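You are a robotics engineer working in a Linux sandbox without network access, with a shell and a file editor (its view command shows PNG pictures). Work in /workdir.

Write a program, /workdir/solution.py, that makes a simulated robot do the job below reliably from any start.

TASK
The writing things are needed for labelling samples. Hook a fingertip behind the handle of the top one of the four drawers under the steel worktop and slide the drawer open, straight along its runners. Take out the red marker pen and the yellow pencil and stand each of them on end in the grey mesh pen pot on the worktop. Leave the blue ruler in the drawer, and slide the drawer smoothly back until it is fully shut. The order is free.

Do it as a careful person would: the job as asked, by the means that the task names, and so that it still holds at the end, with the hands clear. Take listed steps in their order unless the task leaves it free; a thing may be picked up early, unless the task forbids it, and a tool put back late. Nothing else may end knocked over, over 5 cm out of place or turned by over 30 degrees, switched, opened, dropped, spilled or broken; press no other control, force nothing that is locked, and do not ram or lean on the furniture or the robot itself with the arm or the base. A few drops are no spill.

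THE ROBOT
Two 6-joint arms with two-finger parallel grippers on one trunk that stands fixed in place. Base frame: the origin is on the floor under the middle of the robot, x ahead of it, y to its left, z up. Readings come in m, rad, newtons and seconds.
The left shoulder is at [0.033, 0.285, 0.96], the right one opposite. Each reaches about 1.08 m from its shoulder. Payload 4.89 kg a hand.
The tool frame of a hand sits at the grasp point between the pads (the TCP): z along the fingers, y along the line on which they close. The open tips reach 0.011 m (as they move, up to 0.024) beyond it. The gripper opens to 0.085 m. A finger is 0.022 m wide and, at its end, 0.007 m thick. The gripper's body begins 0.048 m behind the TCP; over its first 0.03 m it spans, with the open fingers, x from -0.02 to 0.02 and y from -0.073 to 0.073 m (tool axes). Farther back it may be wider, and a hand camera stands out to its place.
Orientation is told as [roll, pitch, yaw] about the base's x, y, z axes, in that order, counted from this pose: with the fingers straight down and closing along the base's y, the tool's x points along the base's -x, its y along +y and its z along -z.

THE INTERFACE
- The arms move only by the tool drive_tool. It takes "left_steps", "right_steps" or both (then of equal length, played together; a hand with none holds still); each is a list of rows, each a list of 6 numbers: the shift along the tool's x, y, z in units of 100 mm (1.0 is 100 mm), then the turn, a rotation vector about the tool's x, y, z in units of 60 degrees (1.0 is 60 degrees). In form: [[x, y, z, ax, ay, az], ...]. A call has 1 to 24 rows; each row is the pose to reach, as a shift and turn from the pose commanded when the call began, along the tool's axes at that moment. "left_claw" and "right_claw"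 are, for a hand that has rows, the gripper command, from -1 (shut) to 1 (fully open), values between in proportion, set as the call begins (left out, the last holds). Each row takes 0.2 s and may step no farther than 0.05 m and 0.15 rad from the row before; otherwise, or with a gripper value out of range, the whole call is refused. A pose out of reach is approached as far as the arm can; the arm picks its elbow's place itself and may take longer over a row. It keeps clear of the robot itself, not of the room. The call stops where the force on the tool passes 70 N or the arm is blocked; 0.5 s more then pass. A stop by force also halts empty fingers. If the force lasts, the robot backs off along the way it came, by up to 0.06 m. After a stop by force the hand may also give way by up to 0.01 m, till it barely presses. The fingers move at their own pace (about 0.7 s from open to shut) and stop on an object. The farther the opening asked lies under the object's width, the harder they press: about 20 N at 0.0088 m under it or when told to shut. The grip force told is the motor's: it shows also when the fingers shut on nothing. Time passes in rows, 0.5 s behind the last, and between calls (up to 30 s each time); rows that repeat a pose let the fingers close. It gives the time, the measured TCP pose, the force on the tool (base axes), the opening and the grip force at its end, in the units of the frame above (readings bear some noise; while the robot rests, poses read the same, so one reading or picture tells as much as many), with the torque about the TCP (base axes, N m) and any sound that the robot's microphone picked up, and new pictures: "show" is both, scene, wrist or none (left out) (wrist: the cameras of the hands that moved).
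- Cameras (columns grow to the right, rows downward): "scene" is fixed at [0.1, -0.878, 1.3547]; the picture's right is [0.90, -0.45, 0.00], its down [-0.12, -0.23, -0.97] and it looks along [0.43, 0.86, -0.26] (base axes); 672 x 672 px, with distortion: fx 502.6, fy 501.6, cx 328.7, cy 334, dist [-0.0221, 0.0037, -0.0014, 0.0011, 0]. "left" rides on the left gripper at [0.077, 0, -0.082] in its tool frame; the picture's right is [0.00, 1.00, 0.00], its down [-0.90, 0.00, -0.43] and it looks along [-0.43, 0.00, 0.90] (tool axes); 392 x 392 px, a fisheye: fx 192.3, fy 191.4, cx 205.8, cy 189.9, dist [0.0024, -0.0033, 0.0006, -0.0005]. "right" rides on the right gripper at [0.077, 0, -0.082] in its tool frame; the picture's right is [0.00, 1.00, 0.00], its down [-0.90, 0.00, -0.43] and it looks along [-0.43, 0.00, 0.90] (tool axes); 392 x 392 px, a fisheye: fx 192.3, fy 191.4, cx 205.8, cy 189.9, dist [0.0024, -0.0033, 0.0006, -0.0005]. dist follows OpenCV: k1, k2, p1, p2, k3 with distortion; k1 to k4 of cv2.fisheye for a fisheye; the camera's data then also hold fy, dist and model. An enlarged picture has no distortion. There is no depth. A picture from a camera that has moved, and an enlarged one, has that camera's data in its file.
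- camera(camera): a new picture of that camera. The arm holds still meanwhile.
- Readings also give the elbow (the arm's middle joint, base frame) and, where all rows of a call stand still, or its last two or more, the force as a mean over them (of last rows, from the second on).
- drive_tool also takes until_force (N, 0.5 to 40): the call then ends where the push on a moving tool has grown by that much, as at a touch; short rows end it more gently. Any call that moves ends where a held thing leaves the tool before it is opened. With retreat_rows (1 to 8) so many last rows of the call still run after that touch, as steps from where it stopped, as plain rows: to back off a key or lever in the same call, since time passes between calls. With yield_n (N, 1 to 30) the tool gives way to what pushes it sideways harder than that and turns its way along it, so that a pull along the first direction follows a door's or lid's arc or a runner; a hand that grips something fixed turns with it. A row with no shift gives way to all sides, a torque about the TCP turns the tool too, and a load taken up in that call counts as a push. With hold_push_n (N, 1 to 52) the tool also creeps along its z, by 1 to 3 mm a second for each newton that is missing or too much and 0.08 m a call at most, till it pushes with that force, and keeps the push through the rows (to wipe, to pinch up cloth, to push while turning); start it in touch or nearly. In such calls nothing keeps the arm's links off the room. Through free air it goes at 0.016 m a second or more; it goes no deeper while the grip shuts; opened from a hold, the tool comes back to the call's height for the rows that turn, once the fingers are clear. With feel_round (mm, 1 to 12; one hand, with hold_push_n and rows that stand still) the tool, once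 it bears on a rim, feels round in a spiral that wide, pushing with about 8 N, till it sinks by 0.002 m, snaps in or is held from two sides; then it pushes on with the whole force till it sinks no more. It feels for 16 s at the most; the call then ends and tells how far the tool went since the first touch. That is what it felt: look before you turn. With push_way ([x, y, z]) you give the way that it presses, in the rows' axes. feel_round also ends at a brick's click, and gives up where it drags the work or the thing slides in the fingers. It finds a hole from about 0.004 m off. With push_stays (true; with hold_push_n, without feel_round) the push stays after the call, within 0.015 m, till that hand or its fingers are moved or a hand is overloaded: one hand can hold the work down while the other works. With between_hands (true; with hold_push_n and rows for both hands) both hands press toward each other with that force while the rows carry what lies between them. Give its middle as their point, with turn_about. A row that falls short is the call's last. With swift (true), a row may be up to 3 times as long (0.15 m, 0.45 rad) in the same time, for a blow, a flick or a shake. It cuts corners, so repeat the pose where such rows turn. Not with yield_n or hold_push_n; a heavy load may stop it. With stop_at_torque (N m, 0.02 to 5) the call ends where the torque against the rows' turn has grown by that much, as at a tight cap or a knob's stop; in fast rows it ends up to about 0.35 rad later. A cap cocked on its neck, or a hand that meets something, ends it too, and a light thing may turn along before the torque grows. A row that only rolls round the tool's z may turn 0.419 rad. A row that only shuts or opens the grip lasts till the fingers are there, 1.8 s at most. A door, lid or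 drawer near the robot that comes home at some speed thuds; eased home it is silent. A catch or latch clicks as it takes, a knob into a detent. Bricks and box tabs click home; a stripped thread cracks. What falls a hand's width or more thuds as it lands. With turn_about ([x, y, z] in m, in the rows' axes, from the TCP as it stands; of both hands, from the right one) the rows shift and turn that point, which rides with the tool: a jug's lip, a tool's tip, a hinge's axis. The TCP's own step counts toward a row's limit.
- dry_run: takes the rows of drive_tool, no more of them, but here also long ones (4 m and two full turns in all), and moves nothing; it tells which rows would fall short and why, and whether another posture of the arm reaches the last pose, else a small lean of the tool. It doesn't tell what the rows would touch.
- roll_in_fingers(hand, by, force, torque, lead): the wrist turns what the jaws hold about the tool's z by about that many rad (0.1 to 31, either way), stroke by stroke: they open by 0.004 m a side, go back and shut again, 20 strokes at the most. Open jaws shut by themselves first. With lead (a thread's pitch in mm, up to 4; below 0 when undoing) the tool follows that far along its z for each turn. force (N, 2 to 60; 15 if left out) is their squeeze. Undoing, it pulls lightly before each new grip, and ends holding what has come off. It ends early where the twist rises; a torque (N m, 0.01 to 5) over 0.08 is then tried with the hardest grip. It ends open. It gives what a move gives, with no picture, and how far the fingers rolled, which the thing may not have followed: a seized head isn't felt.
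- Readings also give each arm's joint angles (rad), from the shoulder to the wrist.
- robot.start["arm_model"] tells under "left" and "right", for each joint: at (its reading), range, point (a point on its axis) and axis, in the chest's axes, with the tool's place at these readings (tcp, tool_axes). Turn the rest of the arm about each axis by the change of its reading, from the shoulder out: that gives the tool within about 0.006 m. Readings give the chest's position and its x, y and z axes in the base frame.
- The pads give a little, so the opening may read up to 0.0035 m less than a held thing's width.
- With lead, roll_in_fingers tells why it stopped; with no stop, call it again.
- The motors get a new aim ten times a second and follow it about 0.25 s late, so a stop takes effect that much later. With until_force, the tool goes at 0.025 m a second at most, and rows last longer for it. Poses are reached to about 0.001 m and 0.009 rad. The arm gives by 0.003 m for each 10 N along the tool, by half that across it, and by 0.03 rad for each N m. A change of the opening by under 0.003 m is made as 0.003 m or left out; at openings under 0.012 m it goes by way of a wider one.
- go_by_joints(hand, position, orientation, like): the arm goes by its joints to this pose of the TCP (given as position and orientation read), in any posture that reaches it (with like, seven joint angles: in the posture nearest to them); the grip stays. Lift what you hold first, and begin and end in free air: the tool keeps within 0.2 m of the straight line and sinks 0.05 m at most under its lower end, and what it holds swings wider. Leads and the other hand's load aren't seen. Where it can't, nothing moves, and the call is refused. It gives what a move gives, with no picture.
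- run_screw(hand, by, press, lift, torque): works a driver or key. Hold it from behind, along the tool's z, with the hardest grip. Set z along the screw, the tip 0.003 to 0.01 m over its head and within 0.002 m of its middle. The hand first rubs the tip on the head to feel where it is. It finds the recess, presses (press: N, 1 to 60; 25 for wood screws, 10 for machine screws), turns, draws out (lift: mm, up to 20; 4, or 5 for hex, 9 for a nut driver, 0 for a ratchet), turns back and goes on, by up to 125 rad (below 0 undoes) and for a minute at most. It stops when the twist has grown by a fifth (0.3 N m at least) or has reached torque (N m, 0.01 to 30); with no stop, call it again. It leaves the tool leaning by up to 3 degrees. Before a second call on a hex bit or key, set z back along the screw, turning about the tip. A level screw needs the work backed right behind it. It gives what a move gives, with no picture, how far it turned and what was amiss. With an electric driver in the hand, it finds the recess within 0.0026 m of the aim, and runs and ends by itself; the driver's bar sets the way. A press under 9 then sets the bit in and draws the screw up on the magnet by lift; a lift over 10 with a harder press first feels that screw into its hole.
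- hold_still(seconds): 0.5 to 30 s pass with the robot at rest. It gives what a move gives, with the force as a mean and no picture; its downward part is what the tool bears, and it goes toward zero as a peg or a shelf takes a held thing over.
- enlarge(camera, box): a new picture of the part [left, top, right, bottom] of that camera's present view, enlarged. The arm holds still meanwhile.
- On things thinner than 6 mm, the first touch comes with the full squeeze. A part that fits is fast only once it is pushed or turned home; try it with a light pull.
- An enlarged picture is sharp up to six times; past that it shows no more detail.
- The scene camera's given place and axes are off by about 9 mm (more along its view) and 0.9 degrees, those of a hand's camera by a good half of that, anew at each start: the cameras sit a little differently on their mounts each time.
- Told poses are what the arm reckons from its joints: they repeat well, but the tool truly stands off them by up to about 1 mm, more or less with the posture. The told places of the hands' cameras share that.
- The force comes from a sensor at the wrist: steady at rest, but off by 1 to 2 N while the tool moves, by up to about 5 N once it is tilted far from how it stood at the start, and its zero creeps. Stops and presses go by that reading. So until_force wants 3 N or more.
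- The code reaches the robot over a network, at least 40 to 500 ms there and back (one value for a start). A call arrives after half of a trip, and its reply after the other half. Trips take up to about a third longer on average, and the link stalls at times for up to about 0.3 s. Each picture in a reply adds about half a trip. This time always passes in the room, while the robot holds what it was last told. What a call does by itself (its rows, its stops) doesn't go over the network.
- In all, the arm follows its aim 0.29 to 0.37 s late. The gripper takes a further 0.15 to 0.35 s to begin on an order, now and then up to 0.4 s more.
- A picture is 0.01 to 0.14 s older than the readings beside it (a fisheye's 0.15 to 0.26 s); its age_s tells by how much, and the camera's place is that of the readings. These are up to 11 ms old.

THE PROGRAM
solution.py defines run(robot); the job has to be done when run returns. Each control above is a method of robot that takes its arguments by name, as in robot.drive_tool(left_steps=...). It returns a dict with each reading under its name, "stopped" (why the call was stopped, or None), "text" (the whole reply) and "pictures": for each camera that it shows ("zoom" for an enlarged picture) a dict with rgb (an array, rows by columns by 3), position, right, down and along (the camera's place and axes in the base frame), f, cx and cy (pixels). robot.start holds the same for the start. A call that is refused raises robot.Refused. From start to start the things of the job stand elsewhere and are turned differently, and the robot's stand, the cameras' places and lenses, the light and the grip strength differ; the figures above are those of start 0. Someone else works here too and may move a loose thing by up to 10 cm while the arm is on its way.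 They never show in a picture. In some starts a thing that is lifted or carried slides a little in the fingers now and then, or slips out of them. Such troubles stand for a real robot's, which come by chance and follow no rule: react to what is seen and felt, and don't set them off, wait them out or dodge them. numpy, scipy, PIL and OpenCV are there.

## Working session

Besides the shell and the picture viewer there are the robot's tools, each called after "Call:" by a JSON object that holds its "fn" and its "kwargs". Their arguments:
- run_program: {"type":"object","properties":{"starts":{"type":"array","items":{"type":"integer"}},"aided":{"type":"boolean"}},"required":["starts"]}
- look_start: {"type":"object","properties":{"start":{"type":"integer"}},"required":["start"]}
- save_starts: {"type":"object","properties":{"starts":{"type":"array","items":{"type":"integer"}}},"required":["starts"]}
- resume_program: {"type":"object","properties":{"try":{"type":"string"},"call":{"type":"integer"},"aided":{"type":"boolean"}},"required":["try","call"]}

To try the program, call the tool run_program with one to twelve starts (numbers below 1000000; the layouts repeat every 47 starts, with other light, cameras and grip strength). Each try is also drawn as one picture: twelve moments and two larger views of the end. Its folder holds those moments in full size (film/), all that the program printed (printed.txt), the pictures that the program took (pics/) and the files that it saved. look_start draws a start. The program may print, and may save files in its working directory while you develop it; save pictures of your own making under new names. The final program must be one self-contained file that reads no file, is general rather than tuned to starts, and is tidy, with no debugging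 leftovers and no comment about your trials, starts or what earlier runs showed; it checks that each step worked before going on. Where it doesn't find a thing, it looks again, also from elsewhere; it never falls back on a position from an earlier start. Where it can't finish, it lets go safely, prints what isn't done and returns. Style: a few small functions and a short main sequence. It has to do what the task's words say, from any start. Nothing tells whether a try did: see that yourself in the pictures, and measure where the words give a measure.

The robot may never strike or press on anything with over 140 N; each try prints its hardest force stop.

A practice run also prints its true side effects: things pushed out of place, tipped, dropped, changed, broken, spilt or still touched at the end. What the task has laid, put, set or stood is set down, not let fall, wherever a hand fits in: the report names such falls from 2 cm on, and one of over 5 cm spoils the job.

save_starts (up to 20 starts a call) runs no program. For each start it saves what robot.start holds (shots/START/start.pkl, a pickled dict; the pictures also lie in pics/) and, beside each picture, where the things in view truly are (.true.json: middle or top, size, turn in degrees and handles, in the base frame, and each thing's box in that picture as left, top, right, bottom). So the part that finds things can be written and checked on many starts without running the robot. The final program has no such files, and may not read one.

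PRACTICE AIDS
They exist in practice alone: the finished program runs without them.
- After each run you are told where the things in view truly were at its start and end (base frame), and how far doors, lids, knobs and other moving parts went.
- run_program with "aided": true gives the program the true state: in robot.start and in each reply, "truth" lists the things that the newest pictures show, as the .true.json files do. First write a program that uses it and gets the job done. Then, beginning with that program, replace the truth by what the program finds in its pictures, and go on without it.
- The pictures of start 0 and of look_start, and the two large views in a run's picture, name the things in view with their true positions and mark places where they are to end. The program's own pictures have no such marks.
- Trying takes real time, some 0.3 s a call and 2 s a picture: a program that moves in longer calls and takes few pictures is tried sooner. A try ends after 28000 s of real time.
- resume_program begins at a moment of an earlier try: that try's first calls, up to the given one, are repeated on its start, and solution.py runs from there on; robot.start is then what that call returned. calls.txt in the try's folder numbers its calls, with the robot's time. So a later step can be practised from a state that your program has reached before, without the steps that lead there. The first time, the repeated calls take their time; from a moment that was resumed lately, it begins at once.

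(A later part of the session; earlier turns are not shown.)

View /tmp/m.png

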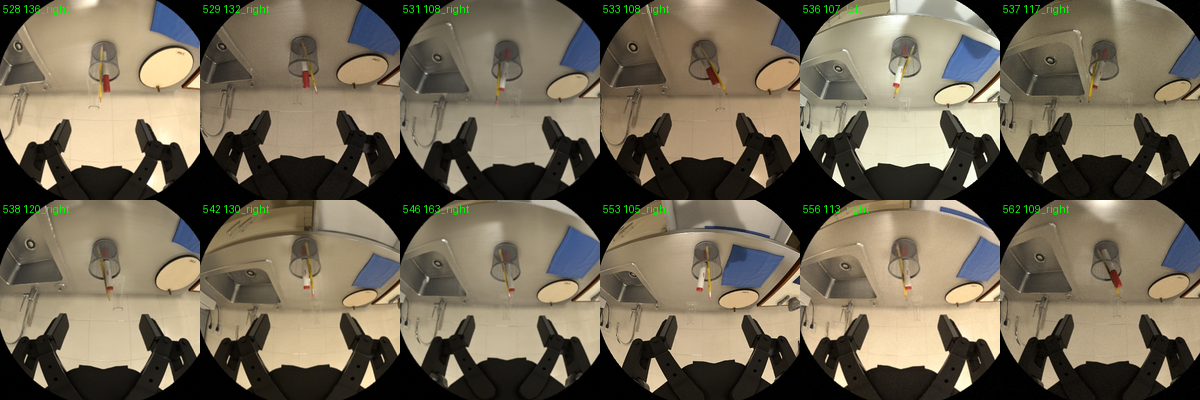

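View /tmp/m2.png

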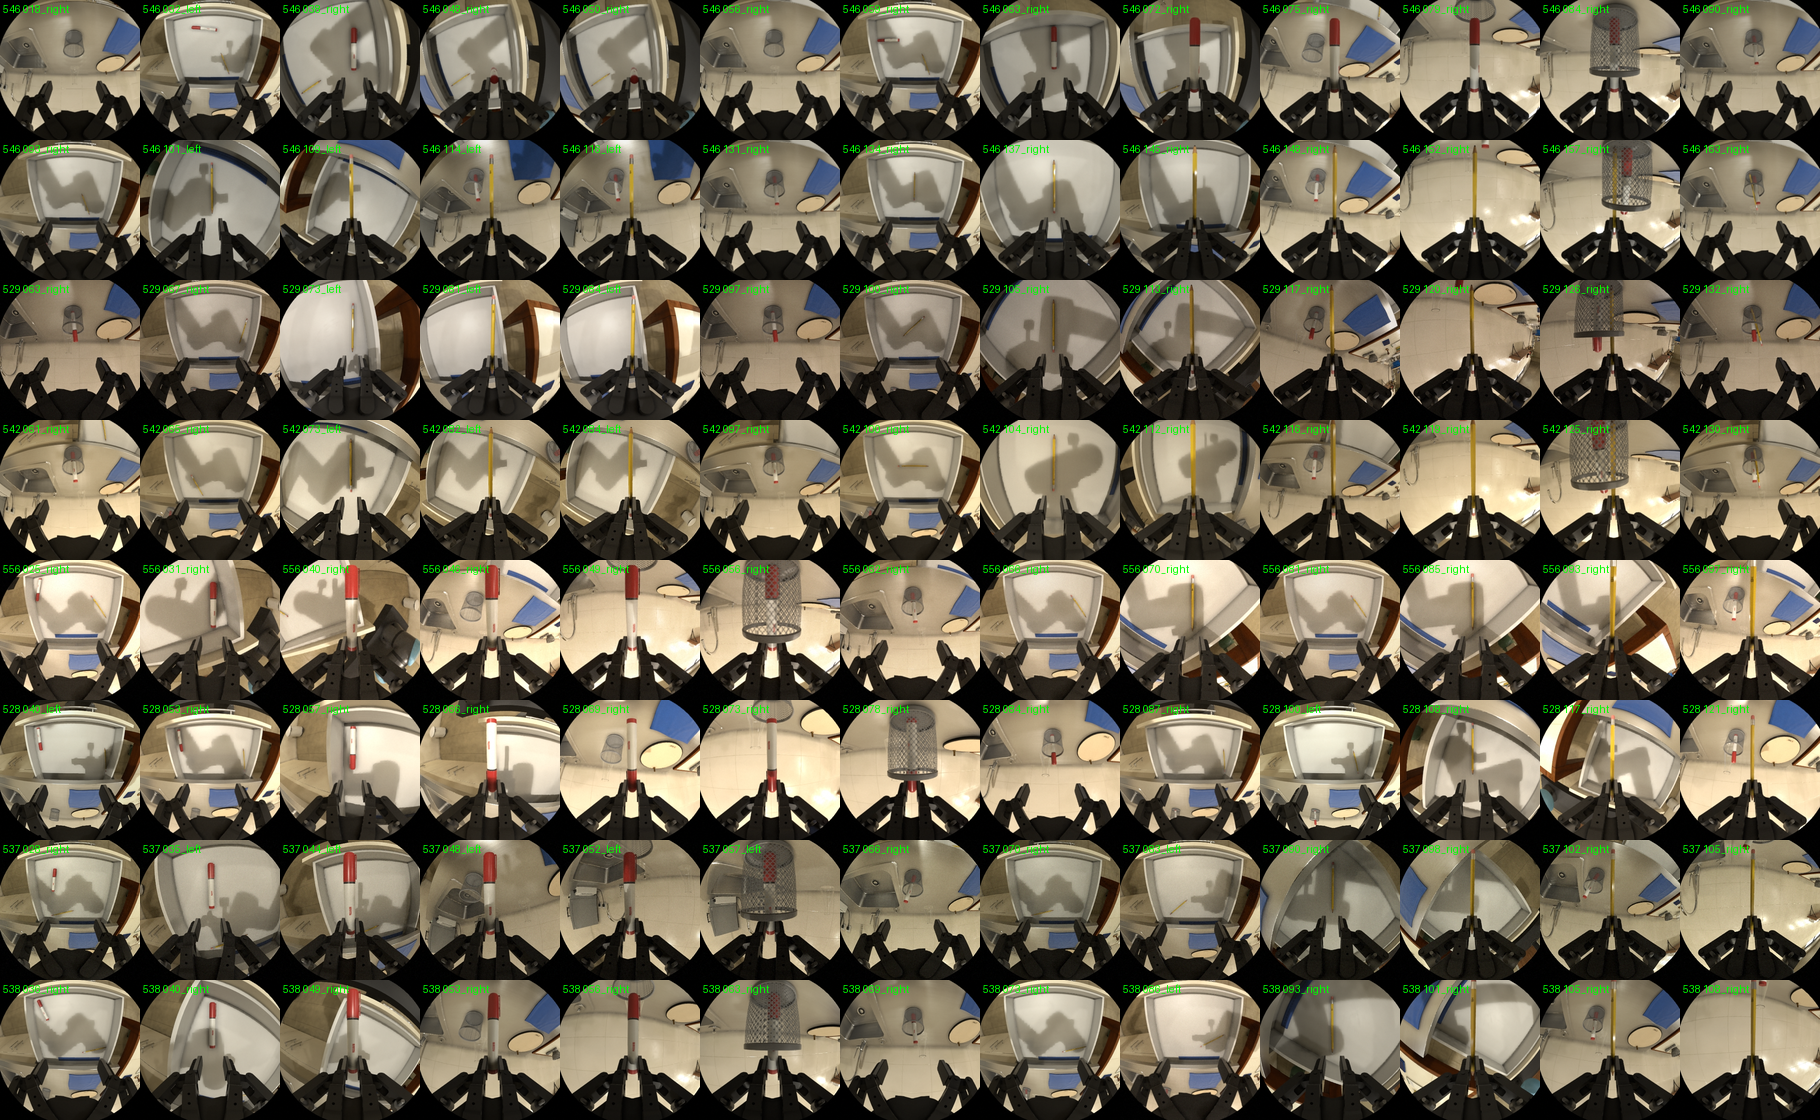

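Call:
{"fn": "run_program", "kwargs": {"starts": [47001,47003,47005,47007,47008,47009,47017,47022,47024,47033,47040,47043], "aided": false}}

```text
start 47001: the program ran to its end; ended at 248 s after 91 calls; force stops 0; side effects: none; picture: runs/039_start47001/film.png
truly, at the start (base frame, m): top sink unit drawer middle [1.025, 0.114, 0.787], slid to 0.0 (shut 0.0, open 0.475); pen pot middle [0.88, -0.184, 0.959], turned 129.0 degrees
truly, at the end (base frame, m): top sink unit drawer middle [1.025, 0.114, 0.787], slid to -0.0 (shut 0.0, open 0.475); marker pen middle [0.895, -0.19, 0.98], turned -28.0 degrees; pen pot middle [0.88, -0.184, 0.959], turned 129.0 degrees; pencil middle [0.887, -0.2, 0.985], turned 142.0 degrees
truly, parts that move: top sink unit drawer slides from 0 (shut) to 475 (open) mm: 0 at the start, 0 to 462 on the way, -0 at the end; second sink unit drawer slides from 0 (shut) to 475 (open) mm: 0 at the start, 0 to 0 on the way, 0 at the end; third sink unit drawer slides from 0 (shut) to 475 (open) mm: 0 at the start, 0 to 0 on the way, 0 at the end

start 47003: the program ran to its end; ended at 198 s after 81 calls; force stops 0; side effects: none; picture: runs/039_start47003/film.png
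truly, at the start (base frame, m): top sink unit drawer middle [1.125, 0.114, 0.787], slid to 0.0 (shut 0.0, open 0.475); pen pot middle [1.05, -0.163, 0.959], turned 86.0 degrees
truly, at the end (base frame, m): top sink unit drawer middle [1.125, 0.114, 0.787], slid to -0.0 (shut 0.0, open 0.475); marker pen middle [1.055, -0.159, 0.975], turned 18.0 degrees; pen pot middle [1.05, -0.163, 0.959], turned 86.0 degrees; pencil middle [1.068, -0.167, 0.987], turned 18.0 degrees
truly, parts that move: top sink unit drawer slides from 0 (shut) to 475 (open) mm: 0 at the start, 0 to 462.5 on the way, -0 at the end; second sink unit drawer slides from 0 (shut) to 475 (open) mm: 0 at the start, 0 to 0 on the way, 0 at the end; third sink unit drawer slides from 0 (shut) to 475 (open) mm: 0 at the start, 0 to 0 on the way, 0 at the end

start 47005: the program ran to its end; ended at 206 s after 89 calls; force stops 0; side effects: none; picture: runs/039_start47005/film.png
truly, at the start (base frame, m): top sink unit drawer middle [0.975, 0.164, 0.787], slid to 0.0 (shut 0.0, open 0.475); pen pot middle [0.791, -0.099, 0.959], turned 105.0 degrees
truly, at the end (base frame, m): top sink unit drawer middle [0.975, 0.164, 0.787], slid to -0.0 (shut 0.0, open 0.475); marker pen middle [0.802, -0.111, 0.979], turned 142.0 degrees; pen pot middle [0.791, -0.099, 0.959], turned 105.0 degrees; pencil middle [0.81, -0.103, 0.987], turned -40.0 degrees
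truly, parts that move: top sink unit drawer slides from 0 (shut) to 475 (open) mm: 0 at the start, 0 to 444 on the way, -0 at the end; second sink unit drawer slides from 0 (shut) to 475 (open) mm: 0 at the start, 0 to 0 on the way, 0 at the end; third sink unit drawer slides from 0 (shut) to 475 (open) mm: 0 at the start, 0 to 0 on the way, 0 at the end

start 47007: the program ran to its end; ended at 235 s after 87 calls; force stops 0; side effects: none; picture: runs/039_start47007/film.png
truly, at the start (base frame, m): top sink unit drawer middle [0.975, 0.064, 0.787], slid to 0.0 (shut 0.0, open 0.475); pen pot middle [0.956, -0.228, 0.959], turned 130.0 degrees
truly, at the end (base frame, m): top sink unit drawer middle [0.975, 0.064, 0.787], slid to -0.0 (shut 0.0, open 0.475); marker pen middle [0.972, -0.225, 0.98], turned -164.0 degrees; pen pot middle [0.955, -0.228, 0.959], turned 130.0 degrees; pencil middle [0.968, -0.214, 0.986], turned -170.0 degrees
truly, parts that move: top sink unit drawer slides from 0 (shut) to 475 (open) mm: 0 at the start, 0 to 444.1 on the way, -0 at the end; second sink unit drawer slides from 0 (shut) to 475 (open) mm: 0 at the start, 0 to 0 on the way, 0 at the end; third sink unit drawer slides from 0 (shut) to 475 (open) mm: 0 at the start, 0 to 0 on the way, 0 at the end; tap spout turns from 0 (shut) to 60 (open) degrees: 0 at the start, 0 to 0 on the way, 0 at the end

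start 47008: the program ran to its end; ended at 206 s after 88 calls; force stops 0; side effects: none; picture: runs/039_start47008/film.png
truly, at the start (base frame, m): top sink unit drawer middle [0.975, -0.036, 0.787], slid to 0.0 (shut 0.0, open 0.475); pen pot middle [0.994, -0.141, 0.959], turned -60.0 degrees
truly, at the end (base frame, m): top sink unit drawer middle [0.975, -0.036, 0.787], slid to -0.0 (shut 0.0, open 0.475); marker pen middle [1.01, -0.14, 0.979], turned -176.0 degrees; pen pot middle [0.995, -0.141, 0.959], turned -60.0 degrees; pencil middle [1.007, -0.13, 0.985], turned -166.0 degrees
truly, parts that move: top sink unit drawer slides from 0 (shut) to 475 (open) mm: 0 at the start, 0 to 443.1 on the way, -0 at the end; second sink unit drawer slides from 0 (shut) to 475 (open) mm: 0 at the start, 0 to 0 on the way, 0 at the end; third sink unit drawer slides from 0 (shut) to 475 (open) mm: 0 at the start, 0 to 0 on the way, 0 at the end

start 47009: the program ran to its end; ended at 181 s after 82 calls; force stops 0; side effects: none; picture: runs/039_start47009/film.png
truly, at the start (base frame, m): top sink unit drawer middle [1.175, 0.114, 0.787], slid to 0.0 (shut 0.0, open 0.475); pen pot middle [0.965, -0.145, 0.959], turned 14.0 degrees
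truly, at the end (base frame, m): top sink unit drawer middle [1.175, 0.114, 0.787], slid to -0.0 (shut 0.0, open 0.475); marker pen middle [0.979, -0.142, 0.979], turned -169.0 degrees; pen pot middle [0.965, -0.145, 0.959], turned 14.0 degrees; pencil middle [0.978, -0.131, 0.986], turned -171.0 degrees
truly, parts that move: top sink unit drawer slides from 0 (shut) to 475 (open) mm: 0 at the start, 0 to 459 on the way, -0 at the end; second sink unit drawer slides from 0 (shut) to 475 (open) mm: 0 at the start, 0 to 0 on the way, 0 at the end; third sink unit drawer slides from 0 (shut) to 475 (open) mm: 0 at the start, 0 to 0 on the way, 0 at the end

start 47017: the program ran to its end; ended at 198 s after 83 calls; force stops 0; side effects: none; picture: runs/039_start47017/film.png
truly, at the start (base frame, m): top sink unit drawer middle [1.125, 0.114, 0.787], slid to 0.0 (shut 0.0, open 0.475); pen pot middle [1.009, -0.209, 0.959], turned -128.0 degrees
truly, at the end (base frame, m): top sink unit drawer middle [1.125, 0.114, 0.787], slid to -0.0 (shut 0.0, open 0.475); marker pen middle [1.026, -0.209, 0.98], turned -172.0 degrees; pen pot middle [1.009, -0.209, 0.959], turned -128.0 degrees; pencil middle [1.025, -0.197, 0.987], turned 5.0 degrees
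truly, parts that move: top sink unit drawer slides from 0 (shut) to 475 (open) mm: 0 at the start, 0 to 461.7 on the way, -0 at the end; second sink unit drawer slides from 0 (shut) to 475 (open) mm: 0 at the start, 0 to 0 on the way, 0 at the end; third sink unit drawer slides from 0 (shut) to 475 (open) mm: 0 at the start, 0 to 0 on the way, 0 at the end

start 47022: the program ran to its end; ended at 225 s after 86 calls; force stops 0; side effects: none; picture: runs/039_start47022/film.png
truly, at the start (base frame, m): top sink unit drawer middle [0.975, 0.064, 0.787], slid to 0.0 (shut 0.0, open 0.475); pen pot middle [0.805, -0.159, 0.959], turned -169.0 degrees
truly, at the end (base frame, m): top sink unit drawer middle [0.975, 0.064, 0.787], slid to -0.0 (shut 0.0, open 0.475); marker pen middle [0.822, -0.162, 0.979], turned 154.0 degrees; pen pot middle [0.805, -0.159, 0.959], turned -170.0 degrees; pencil middle [0.813, -0.174, 0.985], turned 145.0 degrees
truly, parts that move: top sink unit drawer slides from 0 (shut) to 475 (open) mm: 0 at the start, 0 to 444.9 on the way, -0 at the end; second sink unit drawer slides from 0 (shut) to 475 (open) mm: 0 at the start, 0 to 0 on the way, 0 at the end; third sink unit drawer slides from 0 (shut) to 475 (open) mm: 0 at the start, 0 to 0 on the way, 0 at the end

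start 47024: the program ran to its end; ended at 201 s after 84 calls; force stops 0; side effects: none; picture: runs/039_start47024/film.png
truly, at the start (base frame, m): top sink unit drawer middle [1.125, 0.114, 0.787], slid to 0.0 (shut 0.0, open 0.475); pen pot middle [0.974, -0.134, 0.959], turned 171.0 degrees
truly, at the end (base frame, m): top sink unit drawer middle [1.125, 0.114, 0.787], slid to -0.0 (shut 0.0, open 0.475); marker pen middle [0.99, -0.128, 0.98], turned -160.0 degrees; pen pot middle [0.974, -0.134, 0.959], turned 171.0 degrees; pencil middle [0.986, -0.118, 0.987], turned 17.0 degrees
truly, parts that move: top sink unit drawer slides from 0 (shut) to 475 (open) mm: 0 at the start, 0 to 464.9 on the way, -0 at the end; second sink unit drawer slides from 0 (shut) to 475 (open) mm: 0 at the start, 0 to 0 on the way, 0 at the end; third sink unit drawer slides from 0 (shut) to 475 (open) mm: 0 at the start, 0 to 0 on the way, 0 at the end

start 47033: the program ran to its end; ended at 226 s after 91 calls; force stops 0; side effects: none; picture: runs/039_start47033/film.png
truly, at the start (base frame, m): top sink unit drawer middle [0.925, 0.014, 0.787], slid to 0.0 (shut 0.0, open 0.475); pen pot middle [0.886, -0.166, 0.959], turned -83.0 degrees
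truly, at the end (base frame, m): top sink unit drawer middle [0.925, 0.014, 0.787], slid to -0.0 (shut 0.0, open 0.475); marker pen middle [0.9, -0.175, 0.98], turned 145.0 degrees; pen pot middle [0.886, -0.166, 0.959], turned -83.0 degrees; pencil middle [0.901, -0.163, 0.985], turned 172.0 degrees
truly, parts that move: top sink unit drawer slides from 0 (shut) to 475 (open) mm: 0 at the start, 0 to 451.4 on the way, -0 at the end; second sink unit drawer slides from 0 (shut) to 475 (open) mm: 0 at the start, 0 to 0 on the way, 0 at the end; third sink unit drawer slides from 0 (shut) to 475 (open) mm: 0 at the start, 0 to 0 on the way, 0 at the end

start 47040: the program ran to its end; ended at 228 s after 94 calls; force stops 0; side effects: none; picture: runs/039_start47040/film.png
truly, at the start (base frame, m): top sink unit drawer middle [0.925, 0.114, 0.787], slid to 0.0 (shut 0.0, open 0.475); pen pot middle [0.784, -0.207, 0.959], turned 131.0 degrees
truly, at the end (base frame, m): top sink unit drawer middle [0.925, 0.114, 0.787], slid to -0.0 (shut 0.0, open 0.475); marker pen middle [0.796, -0.217, 0.98], turned -44.0 degrees; pen pot middle [0.784, -0.207, 0.959], turned 131.0 degrees; pencil middle [0.776, -0.191, 0.986], turned 87.0 degrees
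truly, parts that move: top sink unit drawer slides from 0 (shut) to 475 (open) mm: 0 at the start, 0 to 451.9 on the way, -0 at the end; second sink unit drawer slides from 0 (shut) to 475 (open) mm: 0 at the start, 0 to 0 on the way, 0 at the end; third sink unit drawer slides from 0 (shut) to 475 (open) mm: 0 at the start, 0 to 0 on the way, 0 at the end

start 47043: the program ran to its end; ended at 224 s after 88 calls; force stops 0; side effects: none; picture: runs/039_start47043/film.png
truly, at the start (base frame, m): top sink unit drawer middle [0.975, 0.164, 0.787], slid to 0.0 (shut 0.0, open 0.475); pen pot middle [0.944, -0.07, 0.959], turned -70.0 degrees
truly, at the end (base frame, m): top sink unit drawer middle [0.975, 0.164, 0.787], slid to -0.0 (shut 0.0, open 0.475); marker pen middle [0.957, -0.08, 0.98], turned -31.0 degrees; pen pot middle [0.944, -0.07, 0.959], turned -70.0 degrees; pencil middle [0.959, -0.067, 0.985], turned -180.0 degrees
truly, parts that move: top sink unit drawer slides from 0 (shut) to 475 (open) mm: 0 at the start, 0 to 442 on the way, -0 at the end; second sink unit drawer slides from 0 (shut) to 475 (open) mm: 0 at the start, 0 to 0 on the way, 0 at the end; third sink unit drawer slides from 0 (shut) to 475 (open) mm: 0 at the start, 0 to 0 on the way, 0 at the end
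```

```bash
cd /workdir && for d in runs/039_start*; do echo "${d##*start}: printed $(wc -c < $d/printed.txt) cams $(grep -c camera $d/calls.txt) calls $(wc -l < $d/calls.txt)"; done; cmp solution.py dev/final_038.py && echo unchanged
```

```text
47001: printed 0 cams 17 calls 91
47003: printed 0 cams 17 calls 81
47005: printed 0 cams 17 calls 89
47007: printed 0 cams 17 calls 87
47008: printed 0 cams 17 calls 88
47009: printed 0 cams 17 calls 82
47017: printed 0 cams 17 calls 83
47022: printed 0 cams 17 calls 86
47024: printed 0 cams 17 calls 84
47033: printed 0 cams 17 calls 91
47040: printed 0 cams 17 calls 94
47043: printed 0 cams 17 calls 88
unchanged
```

```bash
cd /workdir && cmp solution.py dev/final_038.py && echo same && python3 -m py_compile solution.py && wc -l solution.py && grep -nE "open\(|pickle|truth|imread|imwrite|np\.load|np\.save" solution.py
```

```text
same
980 solution.py
```

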